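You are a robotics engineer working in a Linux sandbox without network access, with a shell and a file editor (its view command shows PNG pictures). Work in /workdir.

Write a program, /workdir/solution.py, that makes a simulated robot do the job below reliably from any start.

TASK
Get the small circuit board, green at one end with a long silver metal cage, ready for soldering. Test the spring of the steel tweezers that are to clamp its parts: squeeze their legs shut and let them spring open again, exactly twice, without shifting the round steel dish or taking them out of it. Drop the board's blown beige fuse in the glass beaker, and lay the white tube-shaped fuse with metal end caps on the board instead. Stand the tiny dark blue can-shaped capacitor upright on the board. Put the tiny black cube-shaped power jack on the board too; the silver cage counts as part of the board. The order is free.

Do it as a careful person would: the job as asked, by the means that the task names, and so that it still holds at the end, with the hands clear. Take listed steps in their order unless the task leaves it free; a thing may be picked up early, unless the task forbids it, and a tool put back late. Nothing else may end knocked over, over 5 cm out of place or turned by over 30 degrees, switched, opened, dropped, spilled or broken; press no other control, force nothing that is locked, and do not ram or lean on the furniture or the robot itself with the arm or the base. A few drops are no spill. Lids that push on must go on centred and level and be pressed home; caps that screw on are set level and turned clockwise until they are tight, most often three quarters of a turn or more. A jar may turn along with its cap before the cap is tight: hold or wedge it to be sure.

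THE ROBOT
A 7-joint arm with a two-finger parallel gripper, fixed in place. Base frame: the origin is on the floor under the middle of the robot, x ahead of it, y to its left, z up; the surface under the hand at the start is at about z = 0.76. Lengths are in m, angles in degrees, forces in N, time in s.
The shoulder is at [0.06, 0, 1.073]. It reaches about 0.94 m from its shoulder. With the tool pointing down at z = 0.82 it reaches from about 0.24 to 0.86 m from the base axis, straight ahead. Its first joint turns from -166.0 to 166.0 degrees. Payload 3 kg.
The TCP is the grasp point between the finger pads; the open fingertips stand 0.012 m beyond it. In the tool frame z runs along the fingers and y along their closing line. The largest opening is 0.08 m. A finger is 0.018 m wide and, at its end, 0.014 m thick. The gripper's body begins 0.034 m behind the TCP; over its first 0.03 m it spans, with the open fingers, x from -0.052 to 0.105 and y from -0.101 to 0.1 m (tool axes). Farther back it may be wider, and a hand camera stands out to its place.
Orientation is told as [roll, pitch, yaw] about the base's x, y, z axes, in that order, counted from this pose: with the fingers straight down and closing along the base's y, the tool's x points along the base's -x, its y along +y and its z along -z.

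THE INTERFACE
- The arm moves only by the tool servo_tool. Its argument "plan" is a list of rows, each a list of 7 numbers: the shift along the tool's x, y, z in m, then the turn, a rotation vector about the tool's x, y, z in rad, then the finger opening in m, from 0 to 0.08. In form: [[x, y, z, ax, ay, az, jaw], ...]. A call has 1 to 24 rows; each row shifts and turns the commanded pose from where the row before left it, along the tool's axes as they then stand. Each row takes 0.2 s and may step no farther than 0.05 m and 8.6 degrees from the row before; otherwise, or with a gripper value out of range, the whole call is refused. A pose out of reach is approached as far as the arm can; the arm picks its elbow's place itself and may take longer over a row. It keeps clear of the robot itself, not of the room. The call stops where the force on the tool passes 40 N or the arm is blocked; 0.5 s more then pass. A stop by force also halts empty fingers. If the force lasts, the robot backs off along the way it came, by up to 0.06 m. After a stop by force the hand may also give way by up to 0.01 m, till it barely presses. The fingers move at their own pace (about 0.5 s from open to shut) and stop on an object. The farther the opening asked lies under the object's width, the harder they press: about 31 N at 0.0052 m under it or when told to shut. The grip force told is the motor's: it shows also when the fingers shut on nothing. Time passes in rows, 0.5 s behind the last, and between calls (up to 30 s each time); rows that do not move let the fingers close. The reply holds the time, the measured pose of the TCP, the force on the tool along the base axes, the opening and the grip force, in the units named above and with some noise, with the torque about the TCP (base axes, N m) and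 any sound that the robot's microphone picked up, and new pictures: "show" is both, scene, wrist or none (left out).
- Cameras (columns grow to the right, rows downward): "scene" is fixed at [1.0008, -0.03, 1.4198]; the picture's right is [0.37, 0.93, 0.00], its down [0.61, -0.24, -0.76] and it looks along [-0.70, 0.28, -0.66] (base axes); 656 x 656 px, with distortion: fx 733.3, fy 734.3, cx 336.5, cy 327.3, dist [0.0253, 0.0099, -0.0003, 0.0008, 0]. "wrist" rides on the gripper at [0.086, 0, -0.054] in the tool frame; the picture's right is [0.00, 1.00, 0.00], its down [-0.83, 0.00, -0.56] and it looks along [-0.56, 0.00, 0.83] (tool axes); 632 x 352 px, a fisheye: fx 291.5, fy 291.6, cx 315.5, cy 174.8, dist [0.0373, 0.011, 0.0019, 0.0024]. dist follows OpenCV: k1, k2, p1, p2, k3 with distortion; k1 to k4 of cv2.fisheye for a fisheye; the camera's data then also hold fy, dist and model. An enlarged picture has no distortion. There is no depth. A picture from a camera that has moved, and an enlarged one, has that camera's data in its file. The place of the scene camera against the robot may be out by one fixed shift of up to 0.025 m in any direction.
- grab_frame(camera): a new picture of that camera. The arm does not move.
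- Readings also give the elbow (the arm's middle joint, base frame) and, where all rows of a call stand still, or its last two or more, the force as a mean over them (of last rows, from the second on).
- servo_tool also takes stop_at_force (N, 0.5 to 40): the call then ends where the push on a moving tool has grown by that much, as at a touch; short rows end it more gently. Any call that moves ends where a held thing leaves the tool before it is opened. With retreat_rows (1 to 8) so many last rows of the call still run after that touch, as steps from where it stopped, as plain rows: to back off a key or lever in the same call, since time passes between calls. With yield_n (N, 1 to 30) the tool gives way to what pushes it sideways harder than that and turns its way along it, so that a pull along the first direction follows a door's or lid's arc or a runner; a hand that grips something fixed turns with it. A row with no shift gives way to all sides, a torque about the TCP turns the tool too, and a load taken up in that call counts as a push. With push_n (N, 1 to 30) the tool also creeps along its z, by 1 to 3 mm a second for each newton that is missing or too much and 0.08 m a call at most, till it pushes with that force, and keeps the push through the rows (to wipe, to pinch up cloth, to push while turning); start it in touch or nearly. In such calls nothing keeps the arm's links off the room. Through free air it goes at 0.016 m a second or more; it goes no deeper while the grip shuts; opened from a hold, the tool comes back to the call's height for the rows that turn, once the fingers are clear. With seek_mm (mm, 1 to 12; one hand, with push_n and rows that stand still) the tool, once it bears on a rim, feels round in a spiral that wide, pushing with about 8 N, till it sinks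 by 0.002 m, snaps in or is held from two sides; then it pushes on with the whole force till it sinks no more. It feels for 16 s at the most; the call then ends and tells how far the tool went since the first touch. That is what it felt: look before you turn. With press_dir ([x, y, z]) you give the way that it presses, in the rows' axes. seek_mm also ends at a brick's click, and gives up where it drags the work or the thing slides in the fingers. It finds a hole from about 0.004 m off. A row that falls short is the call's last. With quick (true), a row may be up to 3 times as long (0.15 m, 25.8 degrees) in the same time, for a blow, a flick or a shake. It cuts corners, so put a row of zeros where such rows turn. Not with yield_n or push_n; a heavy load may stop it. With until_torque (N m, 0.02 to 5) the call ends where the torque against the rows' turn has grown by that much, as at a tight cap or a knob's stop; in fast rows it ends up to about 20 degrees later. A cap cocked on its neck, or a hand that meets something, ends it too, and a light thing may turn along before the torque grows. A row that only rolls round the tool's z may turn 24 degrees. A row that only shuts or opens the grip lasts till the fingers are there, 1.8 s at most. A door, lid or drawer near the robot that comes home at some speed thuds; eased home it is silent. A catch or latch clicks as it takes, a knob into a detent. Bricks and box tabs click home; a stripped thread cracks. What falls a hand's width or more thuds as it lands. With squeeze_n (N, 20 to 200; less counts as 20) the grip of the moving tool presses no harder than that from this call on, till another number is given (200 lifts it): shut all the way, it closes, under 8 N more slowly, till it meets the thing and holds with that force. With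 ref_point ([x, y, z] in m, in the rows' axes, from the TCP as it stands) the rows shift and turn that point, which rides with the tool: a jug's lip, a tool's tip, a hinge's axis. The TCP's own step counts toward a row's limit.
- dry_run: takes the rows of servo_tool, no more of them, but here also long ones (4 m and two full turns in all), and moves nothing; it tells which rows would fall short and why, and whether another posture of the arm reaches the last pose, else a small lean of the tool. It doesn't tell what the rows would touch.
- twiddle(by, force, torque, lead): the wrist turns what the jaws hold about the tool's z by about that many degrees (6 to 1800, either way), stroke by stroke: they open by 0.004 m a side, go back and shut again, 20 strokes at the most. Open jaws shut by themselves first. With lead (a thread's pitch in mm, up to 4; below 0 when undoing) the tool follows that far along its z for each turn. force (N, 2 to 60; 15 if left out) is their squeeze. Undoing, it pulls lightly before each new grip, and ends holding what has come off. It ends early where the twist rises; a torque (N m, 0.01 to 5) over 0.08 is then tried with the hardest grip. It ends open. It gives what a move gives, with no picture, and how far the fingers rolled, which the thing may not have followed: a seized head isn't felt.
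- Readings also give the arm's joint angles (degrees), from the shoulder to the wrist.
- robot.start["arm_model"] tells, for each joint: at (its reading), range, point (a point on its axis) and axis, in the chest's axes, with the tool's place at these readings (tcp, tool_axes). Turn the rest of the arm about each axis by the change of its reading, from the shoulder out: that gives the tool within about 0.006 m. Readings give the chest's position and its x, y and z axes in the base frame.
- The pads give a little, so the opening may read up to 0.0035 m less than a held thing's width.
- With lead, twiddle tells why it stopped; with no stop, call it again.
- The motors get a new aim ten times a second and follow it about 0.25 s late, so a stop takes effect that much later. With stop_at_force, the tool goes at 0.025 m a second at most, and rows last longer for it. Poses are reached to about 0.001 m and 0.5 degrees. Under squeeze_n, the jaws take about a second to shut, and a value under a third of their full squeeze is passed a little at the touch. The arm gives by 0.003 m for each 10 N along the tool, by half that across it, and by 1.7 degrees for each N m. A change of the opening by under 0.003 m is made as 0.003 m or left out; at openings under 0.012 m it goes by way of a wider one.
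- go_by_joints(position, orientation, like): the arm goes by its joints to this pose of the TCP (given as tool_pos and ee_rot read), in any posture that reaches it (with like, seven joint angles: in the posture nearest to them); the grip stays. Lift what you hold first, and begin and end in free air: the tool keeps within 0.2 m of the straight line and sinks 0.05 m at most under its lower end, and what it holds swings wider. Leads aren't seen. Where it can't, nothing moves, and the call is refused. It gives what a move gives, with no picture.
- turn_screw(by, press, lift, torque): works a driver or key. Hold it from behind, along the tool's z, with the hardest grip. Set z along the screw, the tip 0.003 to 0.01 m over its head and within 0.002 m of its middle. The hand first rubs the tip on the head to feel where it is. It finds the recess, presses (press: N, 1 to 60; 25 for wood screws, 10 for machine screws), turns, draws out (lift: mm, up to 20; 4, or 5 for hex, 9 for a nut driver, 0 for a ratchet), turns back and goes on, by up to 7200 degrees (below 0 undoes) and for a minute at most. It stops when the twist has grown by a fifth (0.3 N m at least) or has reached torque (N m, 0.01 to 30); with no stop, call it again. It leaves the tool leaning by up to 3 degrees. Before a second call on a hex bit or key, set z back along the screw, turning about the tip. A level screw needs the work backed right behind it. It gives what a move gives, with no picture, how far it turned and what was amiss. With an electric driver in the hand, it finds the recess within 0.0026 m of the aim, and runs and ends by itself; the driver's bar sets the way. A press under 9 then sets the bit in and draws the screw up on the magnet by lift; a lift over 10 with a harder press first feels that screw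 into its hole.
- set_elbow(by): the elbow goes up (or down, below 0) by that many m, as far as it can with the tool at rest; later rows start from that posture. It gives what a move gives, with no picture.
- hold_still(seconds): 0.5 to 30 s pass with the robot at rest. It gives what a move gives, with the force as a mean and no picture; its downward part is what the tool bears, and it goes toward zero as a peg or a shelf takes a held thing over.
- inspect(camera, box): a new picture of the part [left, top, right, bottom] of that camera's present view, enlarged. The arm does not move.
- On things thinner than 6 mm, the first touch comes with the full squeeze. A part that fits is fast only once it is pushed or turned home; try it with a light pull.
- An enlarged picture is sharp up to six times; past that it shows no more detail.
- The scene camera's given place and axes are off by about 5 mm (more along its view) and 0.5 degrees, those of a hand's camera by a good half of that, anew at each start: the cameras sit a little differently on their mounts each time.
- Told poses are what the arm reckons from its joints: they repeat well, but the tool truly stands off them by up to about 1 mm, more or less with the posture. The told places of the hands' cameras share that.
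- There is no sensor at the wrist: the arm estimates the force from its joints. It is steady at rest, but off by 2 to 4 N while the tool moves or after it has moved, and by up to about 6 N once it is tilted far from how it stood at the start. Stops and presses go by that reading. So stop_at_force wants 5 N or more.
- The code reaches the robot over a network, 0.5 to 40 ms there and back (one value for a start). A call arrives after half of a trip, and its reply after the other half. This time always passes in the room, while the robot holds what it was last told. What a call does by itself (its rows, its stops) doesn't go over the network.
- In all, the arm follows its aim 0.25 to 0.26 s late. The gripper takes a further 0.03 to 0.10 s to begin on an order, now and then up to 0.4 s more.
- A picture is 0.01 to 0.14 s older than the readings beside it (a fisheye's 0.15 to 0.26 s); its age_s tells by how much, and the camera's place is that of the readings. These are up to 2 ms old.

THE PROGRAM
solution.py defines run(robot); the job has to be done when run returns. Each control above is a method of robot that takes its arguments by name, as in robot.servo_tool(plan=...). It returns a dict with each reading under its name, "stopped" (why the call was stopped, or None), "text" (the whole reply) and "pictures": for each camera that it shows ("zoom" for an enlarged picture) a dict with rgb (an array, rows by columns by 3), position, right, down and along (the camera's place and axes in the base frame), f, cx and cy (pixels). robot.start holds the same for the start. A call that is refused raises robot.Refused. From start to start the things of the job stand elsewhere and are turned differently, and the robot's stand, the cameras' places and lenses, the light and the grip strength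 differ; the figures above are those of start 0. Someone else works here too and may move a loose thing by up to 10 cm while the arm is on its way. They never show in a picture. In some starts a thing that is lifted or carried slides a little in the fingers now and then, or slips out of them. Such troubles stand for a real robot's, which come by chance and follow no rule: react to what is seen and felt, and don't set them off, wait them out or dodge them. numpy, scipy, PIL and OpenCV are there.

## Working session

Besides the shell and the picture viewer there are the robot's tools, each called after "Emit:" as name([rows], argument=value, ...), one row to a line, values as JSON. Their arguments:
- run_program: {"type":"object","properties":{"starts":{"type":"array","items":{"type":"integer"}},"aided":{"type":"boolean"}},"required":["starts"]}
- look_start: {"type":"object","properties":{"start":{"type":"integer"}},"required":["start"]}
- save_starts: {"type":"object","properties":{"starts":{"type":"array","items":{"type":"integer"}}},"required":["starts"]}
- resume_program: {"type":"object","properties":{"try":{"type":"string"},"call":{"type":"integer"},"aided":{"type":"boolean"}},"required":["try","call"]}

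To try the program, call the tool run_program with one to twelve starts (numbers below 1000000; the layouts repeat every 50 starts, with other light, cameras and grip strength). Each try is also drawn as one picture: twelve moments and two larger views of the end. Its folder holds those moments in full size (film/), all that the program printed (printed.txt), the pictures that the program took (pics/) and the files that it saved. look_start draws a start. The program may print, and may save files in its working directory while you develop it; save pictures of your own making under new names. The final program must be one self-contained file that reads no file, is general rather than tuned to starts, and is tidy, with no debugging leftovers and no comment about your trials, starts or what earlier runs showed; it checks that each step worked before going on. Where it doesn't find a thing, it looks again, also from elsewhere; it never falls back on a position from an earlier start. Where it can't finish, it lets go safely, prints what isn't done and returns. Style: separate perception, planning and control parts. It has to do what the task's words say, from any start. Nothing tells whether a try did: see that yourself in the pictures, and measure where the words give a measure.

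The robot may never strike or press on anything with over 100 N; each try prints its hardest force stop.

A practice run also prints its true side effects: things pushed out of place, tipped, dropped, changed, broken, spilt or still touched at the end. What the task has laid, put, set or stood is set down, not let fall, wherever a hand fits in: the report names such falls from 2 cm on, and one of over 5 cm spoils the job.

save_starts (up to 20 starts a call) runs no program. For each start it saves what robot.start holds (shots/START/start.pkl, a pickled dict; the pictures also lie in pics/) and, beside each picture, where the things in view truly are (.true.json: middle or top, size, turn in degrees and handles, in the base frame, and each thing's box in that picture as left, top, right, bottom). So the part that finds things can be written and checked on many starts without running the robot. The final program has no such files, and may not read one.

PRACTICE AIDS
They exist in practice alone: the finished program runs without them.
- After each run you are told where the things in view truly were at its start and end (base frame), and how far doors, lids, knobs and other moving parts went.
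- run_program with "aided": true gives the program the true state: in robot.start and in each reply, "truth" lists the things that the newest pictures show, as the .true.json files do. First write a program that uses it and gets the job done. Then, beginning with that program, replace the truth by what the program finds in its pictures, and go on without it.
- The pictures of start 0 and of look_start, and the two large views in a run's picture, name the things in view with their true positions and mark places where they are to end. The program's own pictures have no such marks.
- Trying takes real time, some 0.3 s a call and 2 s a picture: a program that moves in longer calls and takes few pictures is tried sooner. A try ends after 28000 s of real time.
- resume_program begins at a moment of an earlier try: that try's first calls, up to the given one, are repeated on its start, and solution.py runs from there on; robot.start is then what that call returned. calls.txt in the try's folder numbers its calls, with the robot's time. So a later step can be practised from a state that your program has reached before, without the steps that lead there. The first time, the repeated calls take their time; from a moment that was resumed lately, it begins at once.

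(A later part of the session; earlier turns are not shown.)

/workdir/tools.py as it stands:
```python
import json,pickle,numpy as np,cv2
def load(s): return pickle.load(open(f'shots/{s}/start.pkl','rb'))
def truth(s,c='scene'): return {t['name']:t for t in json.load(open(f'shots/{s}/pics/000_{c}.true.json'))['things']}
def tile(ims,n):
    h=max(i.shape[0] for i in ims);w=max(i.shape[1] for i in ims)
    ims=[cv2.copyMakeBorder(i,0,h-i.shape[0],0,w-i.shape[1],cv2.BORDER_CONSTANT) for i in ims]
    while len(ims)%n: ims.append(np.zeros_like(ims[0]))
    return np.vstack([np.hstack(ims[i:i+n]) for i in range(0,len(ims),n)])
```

View /workdir/v/sc0.png

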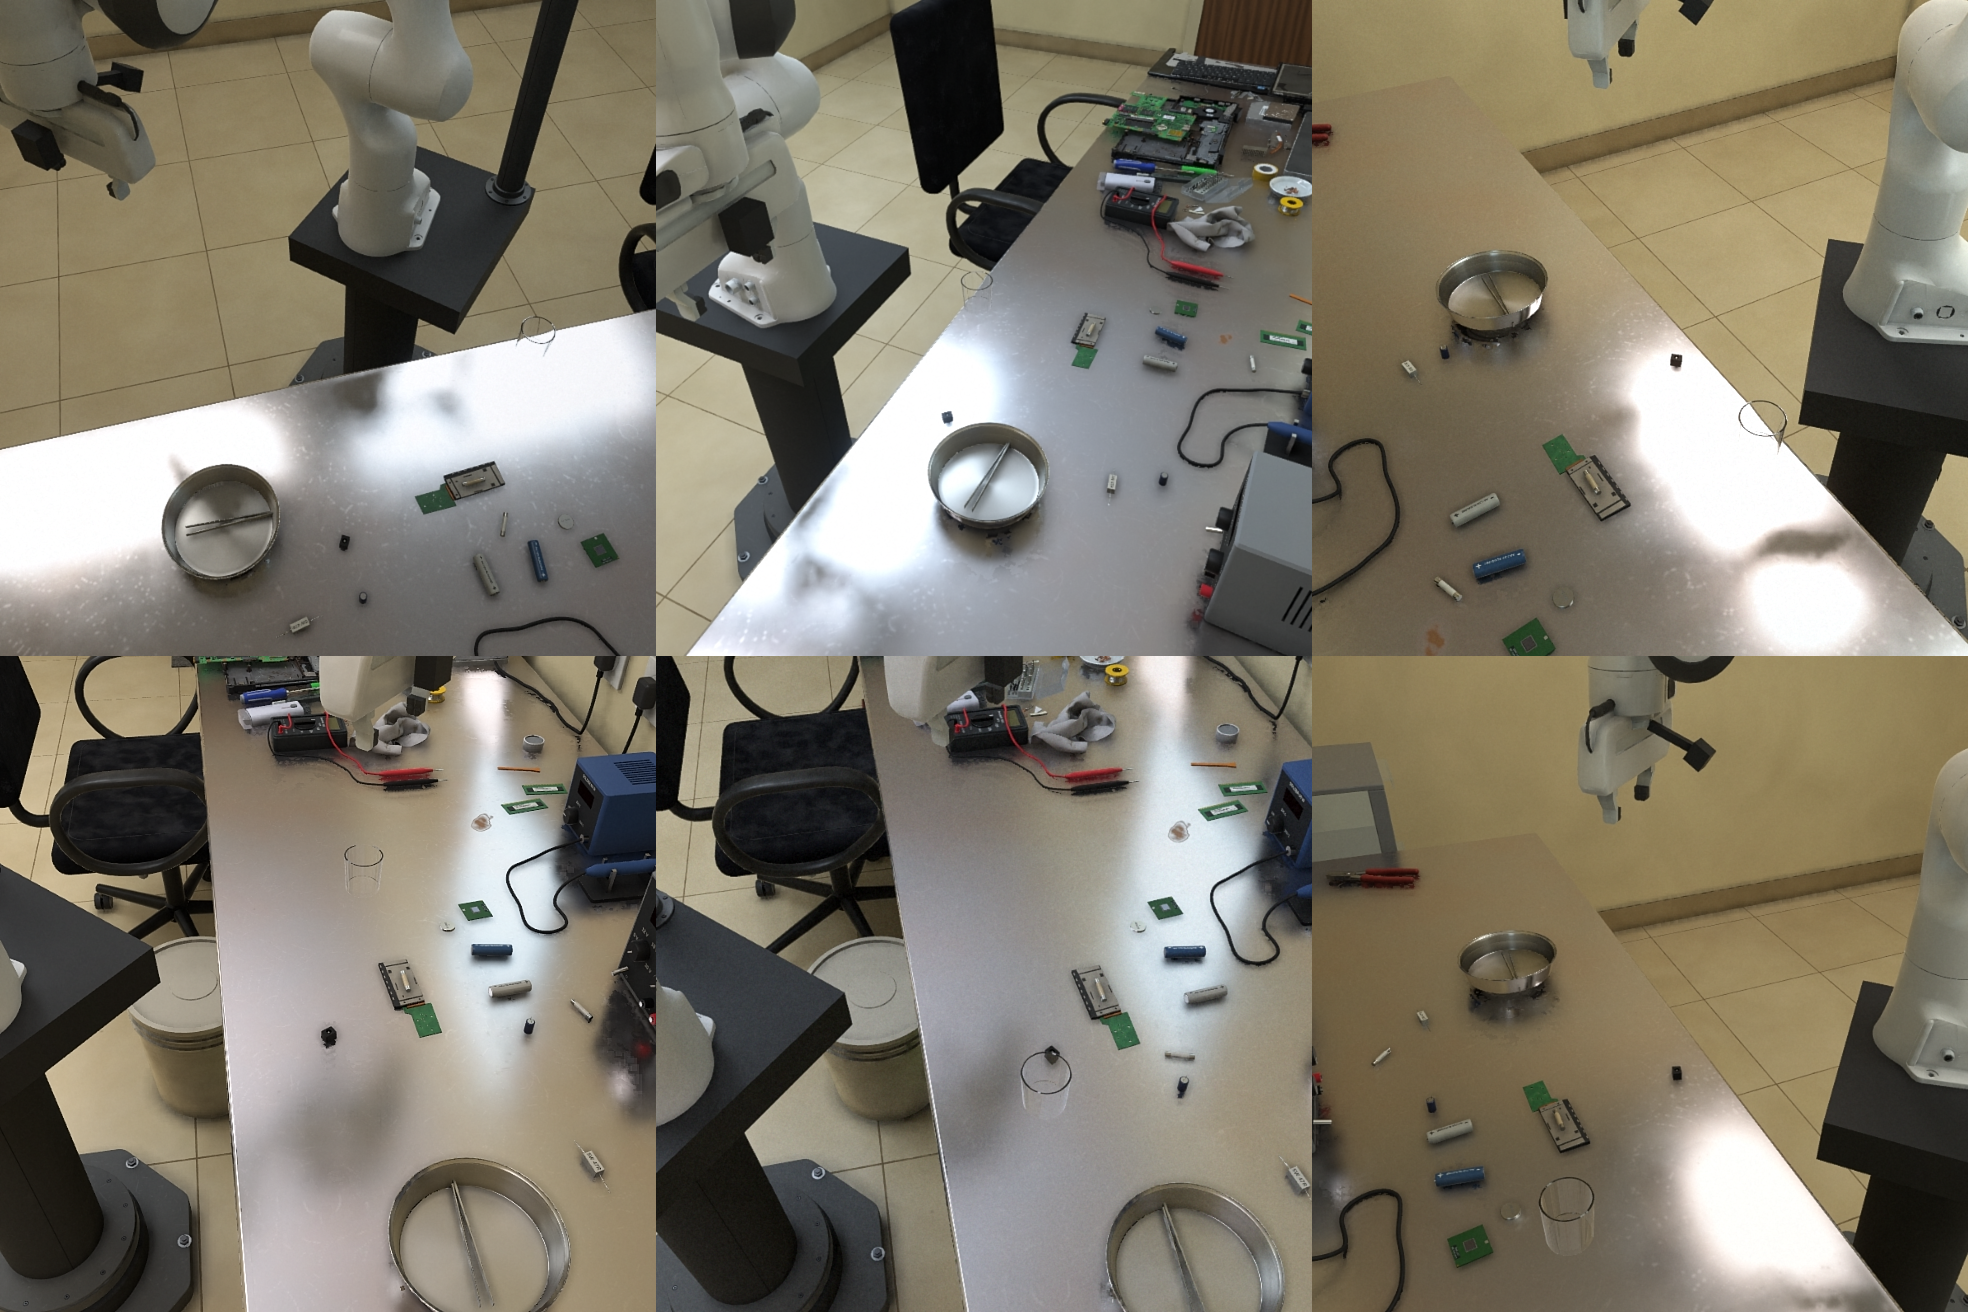

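View /workdir/v/wr.png

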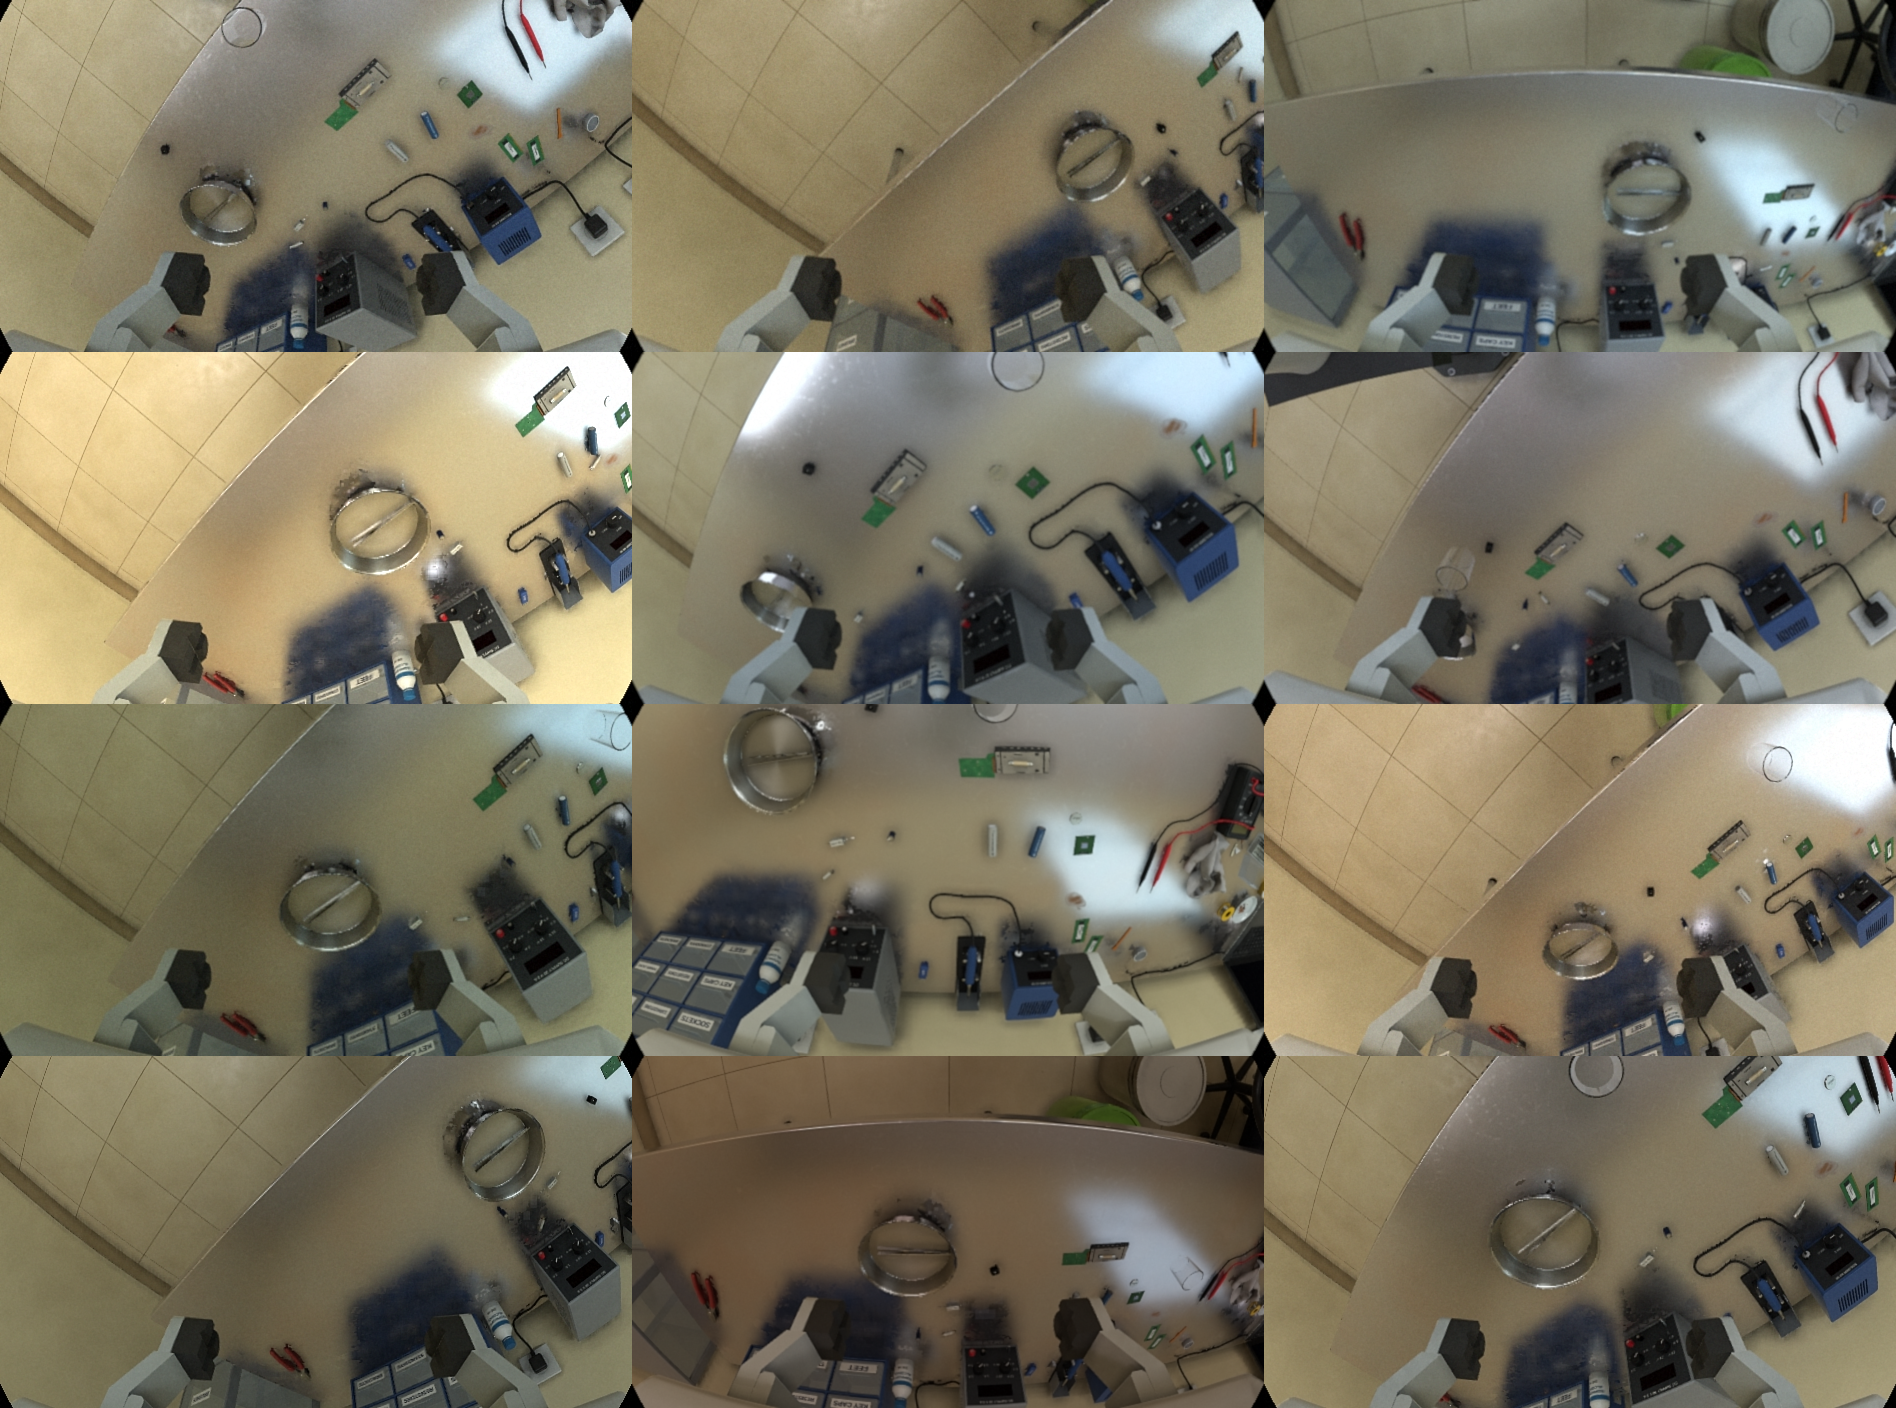

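```bash
cd /workdir; python3 -c "
from tools import *
allp={}
for s in range(20):
  d=load(s);t=truth(s);t.update(truth(s,'wrist'))
  b=t['card slot board'];a=np.radians(b['yaw']+90);R=np.array([[np.cos(a),np.sin(a)],[-np.sin(a),np.cos(a)]])
  f=lambda p:np.round(R@(np.array(p[:2])-b['centre'][:2]),3)
  out=f'{s} yaw {b[\"yaw\"]} robot {f([0,0])} '
  for n in ['small glass beaker','blue capacitor','white ceramic fuse','spare power jack']:
    out+=f' {n.split()[-1]} {f(t[n][\"centre\"])} r={np.hypot(*t[n][\"centre\"][:2]):.2f} t{t[n][\"tilt\"]}' if n in t else ' NONE '
  print(out, 'scene sees', [n for n in ['small glass beaker','blue capacitor','white ceramic fuse','spare power jack','card slot board','tweezers leg'] if n not in truth(s)])
  for n,v in t.items(): allp.setdefault(n,[]).append((*f(v['centre']),v['centre'][2],v.get('size')))
for n,v in allp.items(): print(n,len(v),v[0],np.ptp(np.array([x[:2] for x in v]),axis=0))
"
cat > solution.py <<'E'
import numpy as np, cv2, pickle
from scipy.spatial.transform import Rotation as Rot
R0=np.diag([-1.,1,-1])
def rot(r): return Rot.from_euler('xyz',r['ee_rot'],degrees=True).as_matrix()@R0
def run(robot):
    st=robot.start
    T={t['name']:t for t in st['truth']} if isinstance(st['truth'],list) else st['truth']
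    print(T.keys())
    cur=[st]
    def go(p,R,jaw=0.08,show='none'):
        r=cur[0];p0=np.array(r['tool_pos']);Rc=rot(r)
        rv=Rot.from_matrix(Rc.T@R).as_rotvec()
        n=int(max(1,np.ceil(np.linalg.norm(p-p0)/0.04),np.ceil(np.linalg.norm(rv)/0.14)))
        rows=[]
        for i in range(n):
            Ri=Rc@Rot.from_rotvec(rv*i/n).as_matrix()
            rows.append([*(Ri.T@(p-p0)/n),*(rv/n),jaw])
        for i in range(0,n,24):
            cur[0]=robot.servo_tool(plan=[list(map(float,x)) for x in rows[i:i+24]],show=show)
        print(cur[0]['text'])
        return cur[0]
    def down(yaw): return Rot.from_euler('z',yaw,degrees=True).as_matrix()@R0
    for name in ['card slot board','tweezers leg','blue capacitor','white ceramic fuse','spare power jack','small glass beaker']:
        c=np.array(T[name]['centre'])
        R=down(45)
        p=np.array([c[0],c[1],0.93])+R[:,0]*(-0.02)
        go(p,R)
        r=robot.grab_frame(camera='wrist')
        pic=r['pictures']['wrist']
        d=c-pic['position'];x,y,z=d@pic['right'],d@pic['down'],d@pic['along']
        th=np.arctan2(np.hypot(x,y),z);k=pic['f']*th/np.hypot(x,y)
        u,v=pic['cx']+k*x,pic['cy']+k*y
        h=90 if name in('card slot board','tweezers leg') else 45
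        z=robot.inspect(camera='wrist',box=[int(u-h*1.2),int(max(0,v-h*.7)),int(u+h*1.2),int(v+h*.7)])
        print(z['text'],{k:(v if k!='rgb' else v.shape) for k,v in z['pictures']['zoom'].items()})
E
```

```text
0 yaw -45.0 robot [-0.57  -0.003]  beaker [-0.185 -0.029] r=0.39 t0 capacitor [ 0.119 -0.177] r=0.71 t0 fuse [ 0.157 -0.296] r=0.78 t0 jack [-0.169 -0.292] r=0.49 t0 scene sees []
1 yaw -45.0 robot [-0.57   0.082]  beaker [-0.19   0.191] r=0.40 t0 capacitor [ 0.109 -0.168] r=0.72 t0 fuse [0.064 0.039] r=0.64 t0 jack [ 0.036 -0.172] r=0.66 t0 scene sees []
2 yaw -90.0 robot [-0.57  -0.083]  beaker [-0.195  0.005] r=0.39 t0 capacitor [ 0.177 -0.217] r=0.76 t0 fuse [0.246 0.053] r=0.83 t0 jack [-0.122 -0.239] r=0.47 t0 scene sees []
3 yaw -45.0 robot [-0.57 -0.03]  beaker [-0.183  0.069] r=0.40 t0 capacitor [ 0.073 -0.255] r=0.68 t0 fuse [0.171 0.058] r=0.75 t0 jack [-0.177 -0.098] r=0.40 t0 scene sees []
4 yaw -45.0 robot [-0.57   0.124]  beaker [-0.014  0.219] r=0.56 t0 capacitor [ 0.121 -0.071] r=0.72 t0 fuse [ 0.192 -0.052] r=0.78 t0 jack [-0.103 -0.047] r=0.50 t0 scene sees []
5 yaw -45.0 robot [-0.57   0.065]  beaker [-0.1   -0.112] r=0.50 t0 capacitor [ 0.049 -0.124] r=0.65 t0 fuse [ 0.061 -0.085] r=0.65 t0 jack [-0.078 -0.057] r=0.51 t0 scene sees []
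6 yaw -45.0 robot [-0.57   0.081]  beaker [0.033 0.17 ] r=0.61 t0 capacitor [ 0.134 -0.062] r=0.72 t0 fuse [ 0.181 -0.184] r=0.80 t0 jack [-0.163 -0.006] r=0.42 t0 scene sees []
7 yaw -90.0 robot [-0.528 -0.02 ]  beaker [-0.081 -0.025] r=0.45 t0 capacitor [ 0.111 -0.161] r=0.65 t0 fuse [ 0.185 -0.283] r=0.76 t0 jack [-0.075 -0.175] r=0.48 t0 scene sees []
8 yaw -45.0 robot [-0.62   0.151]  beaker [-0.098  0.141] r=0.52 t0 capacitor [ 0.095 -0.139] r=0.77 t0 fuse [ 0.075 -0.318] r=0.84 t0 jack [-0.023 -0.141] r=0.66 t0 scene sees []
9 yaw -45.0 robot [-0.57  -0.061]  beaker [-0.112 -0.085] r=0.46 t0 capacitor [ 0.102 -0.361] r=0.74 t0 fuse [ 0.199 -0.299] r=0.80 t0 jack [ 0.033 -0.109] r=0.60 t0 scene sees []
10 yaw -90.0 robot [-0.57   0.065]  beaker [0.032 0.218] r=0.62 t0 capacitor [ 0.217 -0.322] r=0.88 t0 fuse [ 0.211 -0.258] r=0.85 t0 jack [ 0.029 -0.18 ] r=0.65 t0 scene sees []
11 yaw -45.0 robot [-0.571 -0.169]  beaker [-0.129 -0.123] r=0.44 t0 capacitor [ 0.1   -0.197] r=0.67 t0 fuse [ 0.23  -0.008] r=0.82 t0 jack [-0.159 -0.026] r=0.44 t0 scene sees []
12 yaw -45.0 robot [-0.57   0.085]  beaker [-0.076  0.179] r=0.50 t0 capacitor [ 0.214 -0.104] r=0.81 t0 fuse [ 0.236 -0.214] r=0.86 t0 jack [-0.026 -0.115] r=0.58 t0 scene sees []
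13 yaw -45.0 robot [-0.57  -0.072]  beaker [-0.12  0.11] r=0.49 t0 capacitor [ 0.145 -0.299] r=0.75 t0 fuse [ 0.13  -0.181] r=0.71 t0 jack [-0.125  0.002] r=0.45 t0 scene sees []
14 yaw -45.0 robot [-0.62  -0.012]  beaker [-0.098  0.182] r=0.56 t0 capacitor [ 0.053 -0.416] r=0.79 t0 fuse [ 0.164 -0.257] r=0.82 t0 jack [-0.082  0.013] r=0.54 t0 scene sees []
15 yaw -45.0 robot [-0.62   0.159]  beaker [-0.191  0.122] r=0.43 t0 capacitor [ 0.065 -0.065] r=0.72 t0 fuse [ 0.218 -0.174] r=0.90 t0 jack [-0.073 -0.142] r=0.62 t0 scene sees []
16 yaw -45.0 robot [-0.54 -0.02]  beaker [-0.01   0.134] r=0.55 t0 capacitor [ 0.154 -0.071] r=0.70 t0 fuse [ 0.242 -0.062] r=0.78 t0 jack [-0.121 -0.098] r=0.43 t0 scene sees []
17 yaw -45.0 robot [-0.52  -0.075]  beaker [-0.096 -0.034] r=0.43 t0 capacitor [ 0.206 -0.274] r=0.75 t0 fuse [ 0.154 -0.198] r=0.69 t0 jack [-0.195 -0.242] r=0.37 t0 scene sees []
18 yaw -45.0 robot [-0.62   0.112]  beaker [-0.174  0.194] r=0.45 t0 capacitor [ 0.072 -0.136] r=0.74 t0 fuse [0.161 0.107] r=0.78 t0 jack [-0.127 -0.011] r=0.51 t0 scene sees []
19 yaw -45.0 robot [-0.54 -0.02]  beaker [0.002 0.139] r=0.57 t0 capacitor [ 0.104 -0.407] r=0.75 t0 fuse [ 0.136 -0.118] r=0.68 t0 jack [-0.134 -0.235] r=0.46 t0 scene sees []
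tweezers leg 20 (np.float64(-0.025), np.float64(-0.307), 0.778, None) [0.001 0.002]
beige ceramic fuse 20 (np.float64(-0.0), np.float64(0.02), 0.769, [0.032, 0.006, 0.006]) [0.002 0.001]
small glass beaker 20 (np.float64(-0.185), np.float64(-0.029), 0.788, [0.052, 0.051, 0.055]) [0.228 0.342]
blue capacitor 20 (np.float64(0.119), np.float64(-0.177), 0.77, [0.01, 0.01, 0.021]) [0.168 0.354]
card slot board 20 (np.float64(0.0), np.float64(0.0), 0.763, [0.126, 0.048, 0.006]) [0. 0.]
white ceramic fuse 20 (np.float64(0.157), np.float64(-0.296), 0.763, [0.032, 0.006, 0.006]) [0.185 0.425]
spare power jack 20 (np.float64(-0.169), np.float64(-0.292), 0.765, [0.011, 0.014, 0.011]) [0.231 0.305]
grey penlight cell 7 (np.float64(0.12), np.float64(-0.01), 0.767, [0.05, 0.014, 0.014]) [0.    0.001]
blue penlight cell 8 (np.float64(0.121), np.float64(0.06), 0.767, [0.05, 0.014, 0.014]) [0.001 0.001]
coin cell 8 (np.float64(0.081), np.float64(0.12), 0.762, [0.02, 0.02, 0.003]) [0.002 0.001]
spare processor chip 7 (np.float64(0.125), np.float64(0.145), 0.762, [0.035, 0.035, 0.004]) [0. 0.]
steel parts dish 11 (np.float64(-0.02), np.float64(-0.32), 0.781, [0.15, 0.146, 0.042]) [0.001 0.   ]
steel tweezers 11 (np.float64(-0.02), np.float64(-0.309), 0.778, [0.118, 0.008, 0.006]) [0.001 0.002]
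power resistor 6 (np.float64(0.12), np.float64(-0.25), 0.765, [0.061, 0.01, 0.01]) [0.    0.001]
soldering iron cord 4 (np.float64(0.227), np.float64(0.175), 0.766, None) [0.043 0.294]
supply volts knob 4 (np.float64(0.252), np.float64(-0.03), 0.826, None) [0.043 0.294]
supply power switch 2 (np.float64(0.248), np.float64(-0.018), 0.784, None) [0.001 0.293]
supply current limit knob 2 (np.float64(0.253), np.float64(-0.086), 0.826, None) [0.001 0.294]
soldering iron 1 (np.float64(0.37), np.float64(0.165), 0.793, [0.18, 0.018, 0.018]) [0. 0.]
black test probe 3 (np.float64(0.126), np.float64(0.424), 0.765, [0.11, 0.01, 0.01]) [0.03  0.136]
black test lead 2 (np.float64(-0.025), np.float64(0.447), 0.767, None) [0.029 0.058]
red test lead plug 2 (np.float64(-0.078), np.float64(0.513), 0.794, [0.006, 0.006, 0.009]) [0.029 0.058]
black test lead plug 2 (np.float64(-0.079), np.float64(0.532), 0.794, [0.006, 0.006, 0.009]) [0.03  0.058]
multimeter dial 2 (np.float64(-0.034), np.float64(0.533), 0.79, None) [0.03  0.057]
red test lead 2 (np.float64(-0.006), np.float64(0.511), 0.779, None) [0.03  0.058]
black multimeter 1 (np.float64(-0.028), np.float64(0.533), 0.775, [0.078, 0.132, 0.03]) [0. 0.]
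red test probe 1 (np.float64(0.126), np.float64(0.382), 0.765, [0.11, 0.01, 0.01]) [0. 0.]
```

Emit:
run_program(starts=[0], aided=true)

```text
start 0: the program ran to its end; ended at 12 s after 18 calls; force stops 0; side effects: none; picture: runs/002_start0/film.png
truly, at the start (base frame, m): tweezers leg middle [0.6, 0.17, 0.778], turned to -0.0 degrees (shut 0.0, open 5.0); beige ceramic fuse middle [0.387, 0.419, 0.769], turned -45.0 degrees; small glass beaker middle [0.291, 0.254, 0.788], turned -23.0 degrees; blue capacitor middle [0.61, 0.364, 0.77], turned -43.0 degrees; card slot board middle [0.401, 0.405, 0.763], turned -45.0 degrees; white ceramic fuse middle [0.721, 0.307, 0.763], turned 120.0 degrees; spare power jack middle [0.488, 0.079, 0.765], turned 89.0 degrees; grey penlight cell middle [0.493, 0.483, 0.767], turned 49.0 degrees; blue penlight cell middle [0.444, 0.533, 0.767], turned 35.0 degrees; coin cell middle [0.373, 0.547, 0.762], turned -45.0 degrees; spare processor chip middle [0.387, 0.596, 0.762], turned -39.0 degrees
truly, at the end (base frame, m): tweezers leg middle [0.6, 0.17, 0.778], turned to -0.0 degrees (shut 0.0, open 5.0); beige ceramic fuse middle [0.387, 0.419, 0.769], turned -45.0 degrees; small glass beaker middle [0.291, 0.254, 0.788], turned -23.0 degrees; blue capacitor middle [0.61, 0.364, 0.77], turned -43.0 degrees; card slot board middle [0.401, 0.405, 0.763], turned -45.0 degrees; white ceramic fuse middle [0.721, 0.307, 0.763], turned 120.0 degrees; spare power jack middle [0.488, 0.079, 0.765], turned 89.0 degrees; grey penlight cell middle [0.493, 0.483, 0.767], turned 49.0 degrees; coin cell middle [0.373, 0.547, 0.762], turned -45.0 degrees; blue penlight cell middle [0.444, 0.533, 0.767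], turned 35.0 degrees; steel tweezers middle [0.605, 0.173, 0.778], turned -47.0 degrees; steel parts dish middle [0.613, 0.165, 0.781], turned -45.0 degrees; spare processor chip middle [0.387, 0.596, 0.762], turned -39.0 degrees; power resistor middle [0.663, 0.313, 0.765], turned -35.0 degrees; soldering iron cord middle [0.599, 0.528, 0.766]; black test probe middle [0.309, 0.675, 0.765], turned -136.0 degrees
truly, parts that move: tweezers leg turns from 0 (shut) to 5 (open) degrees: -0 at the start, -0 to -0 on the way, -0 at the end; solder station heat knob turns from 0 (shut) to 180 (open) degrees: 0 at the start, 0 to 0 on the way, 0 at the end; supply current limit knob turns from 0 (shut) to 270 (open) degrees: 0 at the start, 0 to 0 on the way, 0 at the end; supply volts knob turns from 0 (shut) to 270 (open) degrees: 0 at the start, 0 to 0 on the way, 0 at the end; supply power switch turns from 0 (shut) to 40 (open) degrees: -0 at the start, -0 to -0 on the way, -0 at the end
1, 1.0, 0.0], [0.0, 0.0, 1.0]]
5.50 times; it has an f, cx and cy of its own {'position': array([0.5624, 0.3179, 0.9854]), 'right': array([-0.7075,  0.7067, -0.0059]), 'down': array([0.5824, 0.5876, 0.5617]), 'along': array([ 0.4004,  0.394 , -0.8273]), 'f': 1603.8, 'cx': 318.7, 'cy': 818.1, 'age_s': 0.236, 'rgb': (632, 632, 3)}
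clock: 7.2
tool_pos: [0.7344, 0.3211, 0.9283]
ee_rot: [0.3, 0.1, 45.1]
wrist_force: [0.1, 0.5, -0.6]
moment: [-0.11, 0.05, -0.14]
opening: 0.0799
grasp_force: 0.1
joint angles: [30.9, 45.0, -7.9, 72.7, 6.5, 62.9, -22.8]
elbow: [0.3071, 0.1351, 1.2389]
joints allow a turn about the tool's z of: [150.0, -200.0]
chest position: [0.0002, 0.0001, 1.0729]
chest axes: [[1.0, -0.0001, 0.0], [0.0001, 1.0, 0.0], [0.0, 0.0, 1.0]]
5.51 times; it has an f, cx and cy of its own {'position': array([0.6732, 0.2596, 0.9829]), 'right': array([-0.7087,  0.7055,  0.0037]), 'down': array([0.5856, 0.5855, 0.5607]), 'along': array([ 0.3934,  0.3995, -0.8281]), 'f': 1605.7, 'cx': 324.8, 'cy': 819.1, 'age_s': 0.235, 'rgb': (632, 632, 3)}
clock: 9.5
tool_pos: [0.5021, 0.0936, 0.9299]
ee_rot: [0.2, -0.2, 45.2]
wrist_force: [1.2, 0.9, 0.9]
moment: [-0.15, 0.09, -0.13]
opening: 0.0799
grasp_force: 0.1
joint angles: [25.3, -3.1, -13.5, 145.8, -0.8, 37.1, -32.7]
elbow: [0.1251, 0.0102, 1.3931]
joints allow a turn about the tool's z of: [150.0, -170.0]
chest position: [0.0001, 0.0001, 1.0729]
chest axes: [[1.0, 0.0, 0.0], [0.0, 1.0, 0.0], [0.0, 0.0, 1.0]]
5.50 times; it has an f, cx and cy of its own {'position': array([0.4409, 0.0319, 0.9846]), 'right': array([-0.7093,  0.7049,  0.0026]), 'down': array([0.5832, 0.5846, 0.564 ]), 'along': array([ 0.3961,  0.4017, -0.8257]), 'f': 1602.1, 'cx': 324.8, 'cy': 830.1, 'age_s': 0.231, 'rgb': (632, 632, 3)}
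clock: 11.5
tool_pos: [0.3049, 0.2692, 0.9291]
ee_rot: [-0.3, 0.1, 44.7]
wrist_force: [-0.4, -1.6, -0.2]
moment: [0.17, 0.0, 0.0]
opening: 0.0799
grasp_force: 0.0
joint angles: [42.5, -17.4, 5.8, 161.5, 2.4, 36.0, 1.4]
elbow: [0.0419, -0.0051, 1.3991]
joints allow a turn about the tool's z of: [140.0, -250.0]
chest position: [0.0, 0.0002, 1.0729]
chest axes: [[1.0, 0.0, 0.0001], [0.0, 1.0, -0.0001], [-0.0001, 0.0001, 1.0]]
5.54 times; it has an f, cx and cy of its own {'position': array([0.243 , 0.2087, 0.984 ]), 'right': array([-0.7033,  0.7109, -0.0067]), 'down': array([0.5859, 0.5849, 0.5609]), 'along': array([ 0.4026,  0.3906, -0.8278]), 'f': 1614.8, 'cx': 318.7, 'cy': 773.2, 'age_s': 0.226, 'rgb': (632, 632, 3)}
```

```bash
cd /workdir; ls -R runs/002_start0 | head -60; head -20 runs/002_start0/printed.txt; cat runs/002_start0/calls.txt | cut -c1-200; python3 -c "
from tools import *
import glob
cv2.imwrite('v/a.png',tile([cv2.imread(f) for f in sorted(glob.glob('runs/002_start0/pics/*zoom*.png'))],3))
cv2.imwrite('v/b.png',tile([cv2.imread(f) for f in sorted(glob.glob('runs/002_start0/pics/*wrist.png'))],3))
"
```

```text
runs/002_start0:
calls.txt
film
film.png
pics
printed.txt
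solution.py

runs/002_start0/film:
00_0s.png
01_0s.png
02_6s.png
03_6s.png
04_6s.png
05_6s.png
06_11s.png
07_11s.png
08_11s.png
09_11s.png
10_12s.png
11_12s.png

runs/002_start0/pics:
000_scene.json
000_scene.png
000_wrist.json
000_wrist.png
002_wrist.json
002_wrist.png
003_zoom.json
003_zoom.png
005_wrist.json
005_wrist.png
006_zoom.json
006_zoom.png
009_wrist.json
009_wrist.png
010_zoom.json
010_zoom.png
012_wrist.json
012_wrist.png
013_zoom.json
013_zoom.png
015_wrist.json
015_wrist.png
016_zoom.json
016_zoom.png
019_wrist.json
019_wrist.png
020_zoom.json
020_zoom.png
dict_keys(['tweezers leg', 'beige ceramic fuse', 'small glass beaker', 'blue capacitor', 'card slot board', 'white ceramic fuse', 'spare power jack', 'grey penlight cell', 'blue penlight cell', 'coin cell', 'spare processor chip'])
clock: 1.8
tool_pos: [0.415, 0.4193, 0.9308]
ee_rot: [0.1, 0.1, 45.0]
wrist_force: [1.0, -0.9, 0.7]
moment: [0.12, 0.17, -0.08]
opening: 0.0799
grasp_force: 0.1
joint angles: [49.6, 11.3, 0.1, 126.5, 0.2, 42.4, 4.6]
elbow: [0.1521, 0.1088, 1.367]
joints allow a turn about the tool's z of: [120.0, -220.0]
chest position: [0.0, 0.0, 1.0729]
chest axes: [[1.0, 0.0, 0.0001], [0.0, 1.0, 0.0001], [-0.0001, -0.0001, 1.0]]
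2.57 times; it has an f, cx and cy of its own {'position': array([0.3536, 0.3582, 0.9857]), 'right': array([-0.7073,  0.707 ,  0.0009]), 'down': array([0.5863, 0.5858, 0.5595]), 'along': array([ 0.3951,  0.3963, -0.8288]), 'f': 749.6, 'cx': 320.7, 'cy': 571.2, 'age_s': 0.229, 'rgb': (632, 632, 3)}
clock: 4.1
tool_pos: [0.6142, 0.1831, 0.9296]
ee_rot: [-0.1, -0.1, 45.0]
wrist_force: [-0.2, -0.6, -0.7]
moment: [0.01, 0.09, -0.33]
opening: 0.0799
1 1.8 s servo_tool
2 1.8 s grab_frame
3 1.8 s inspect
4 4.1 s servo_tool
5 4.1 s grab_frame
6 4.1 s inspect
7 5.6 s servo_tool
8 5.6 s grab_frame
9 5.7 s inspect
10 7.2 s servo_tool
11 7.2 s grab_frame
12 7.2 s inspect
13 9.5 s servo_tool
14 9.5 s grab_frame
15 9.5 s inspect
16 11.5 s servo_tool
17 11.5 s grab_frame
18 11.5 s inspect
```

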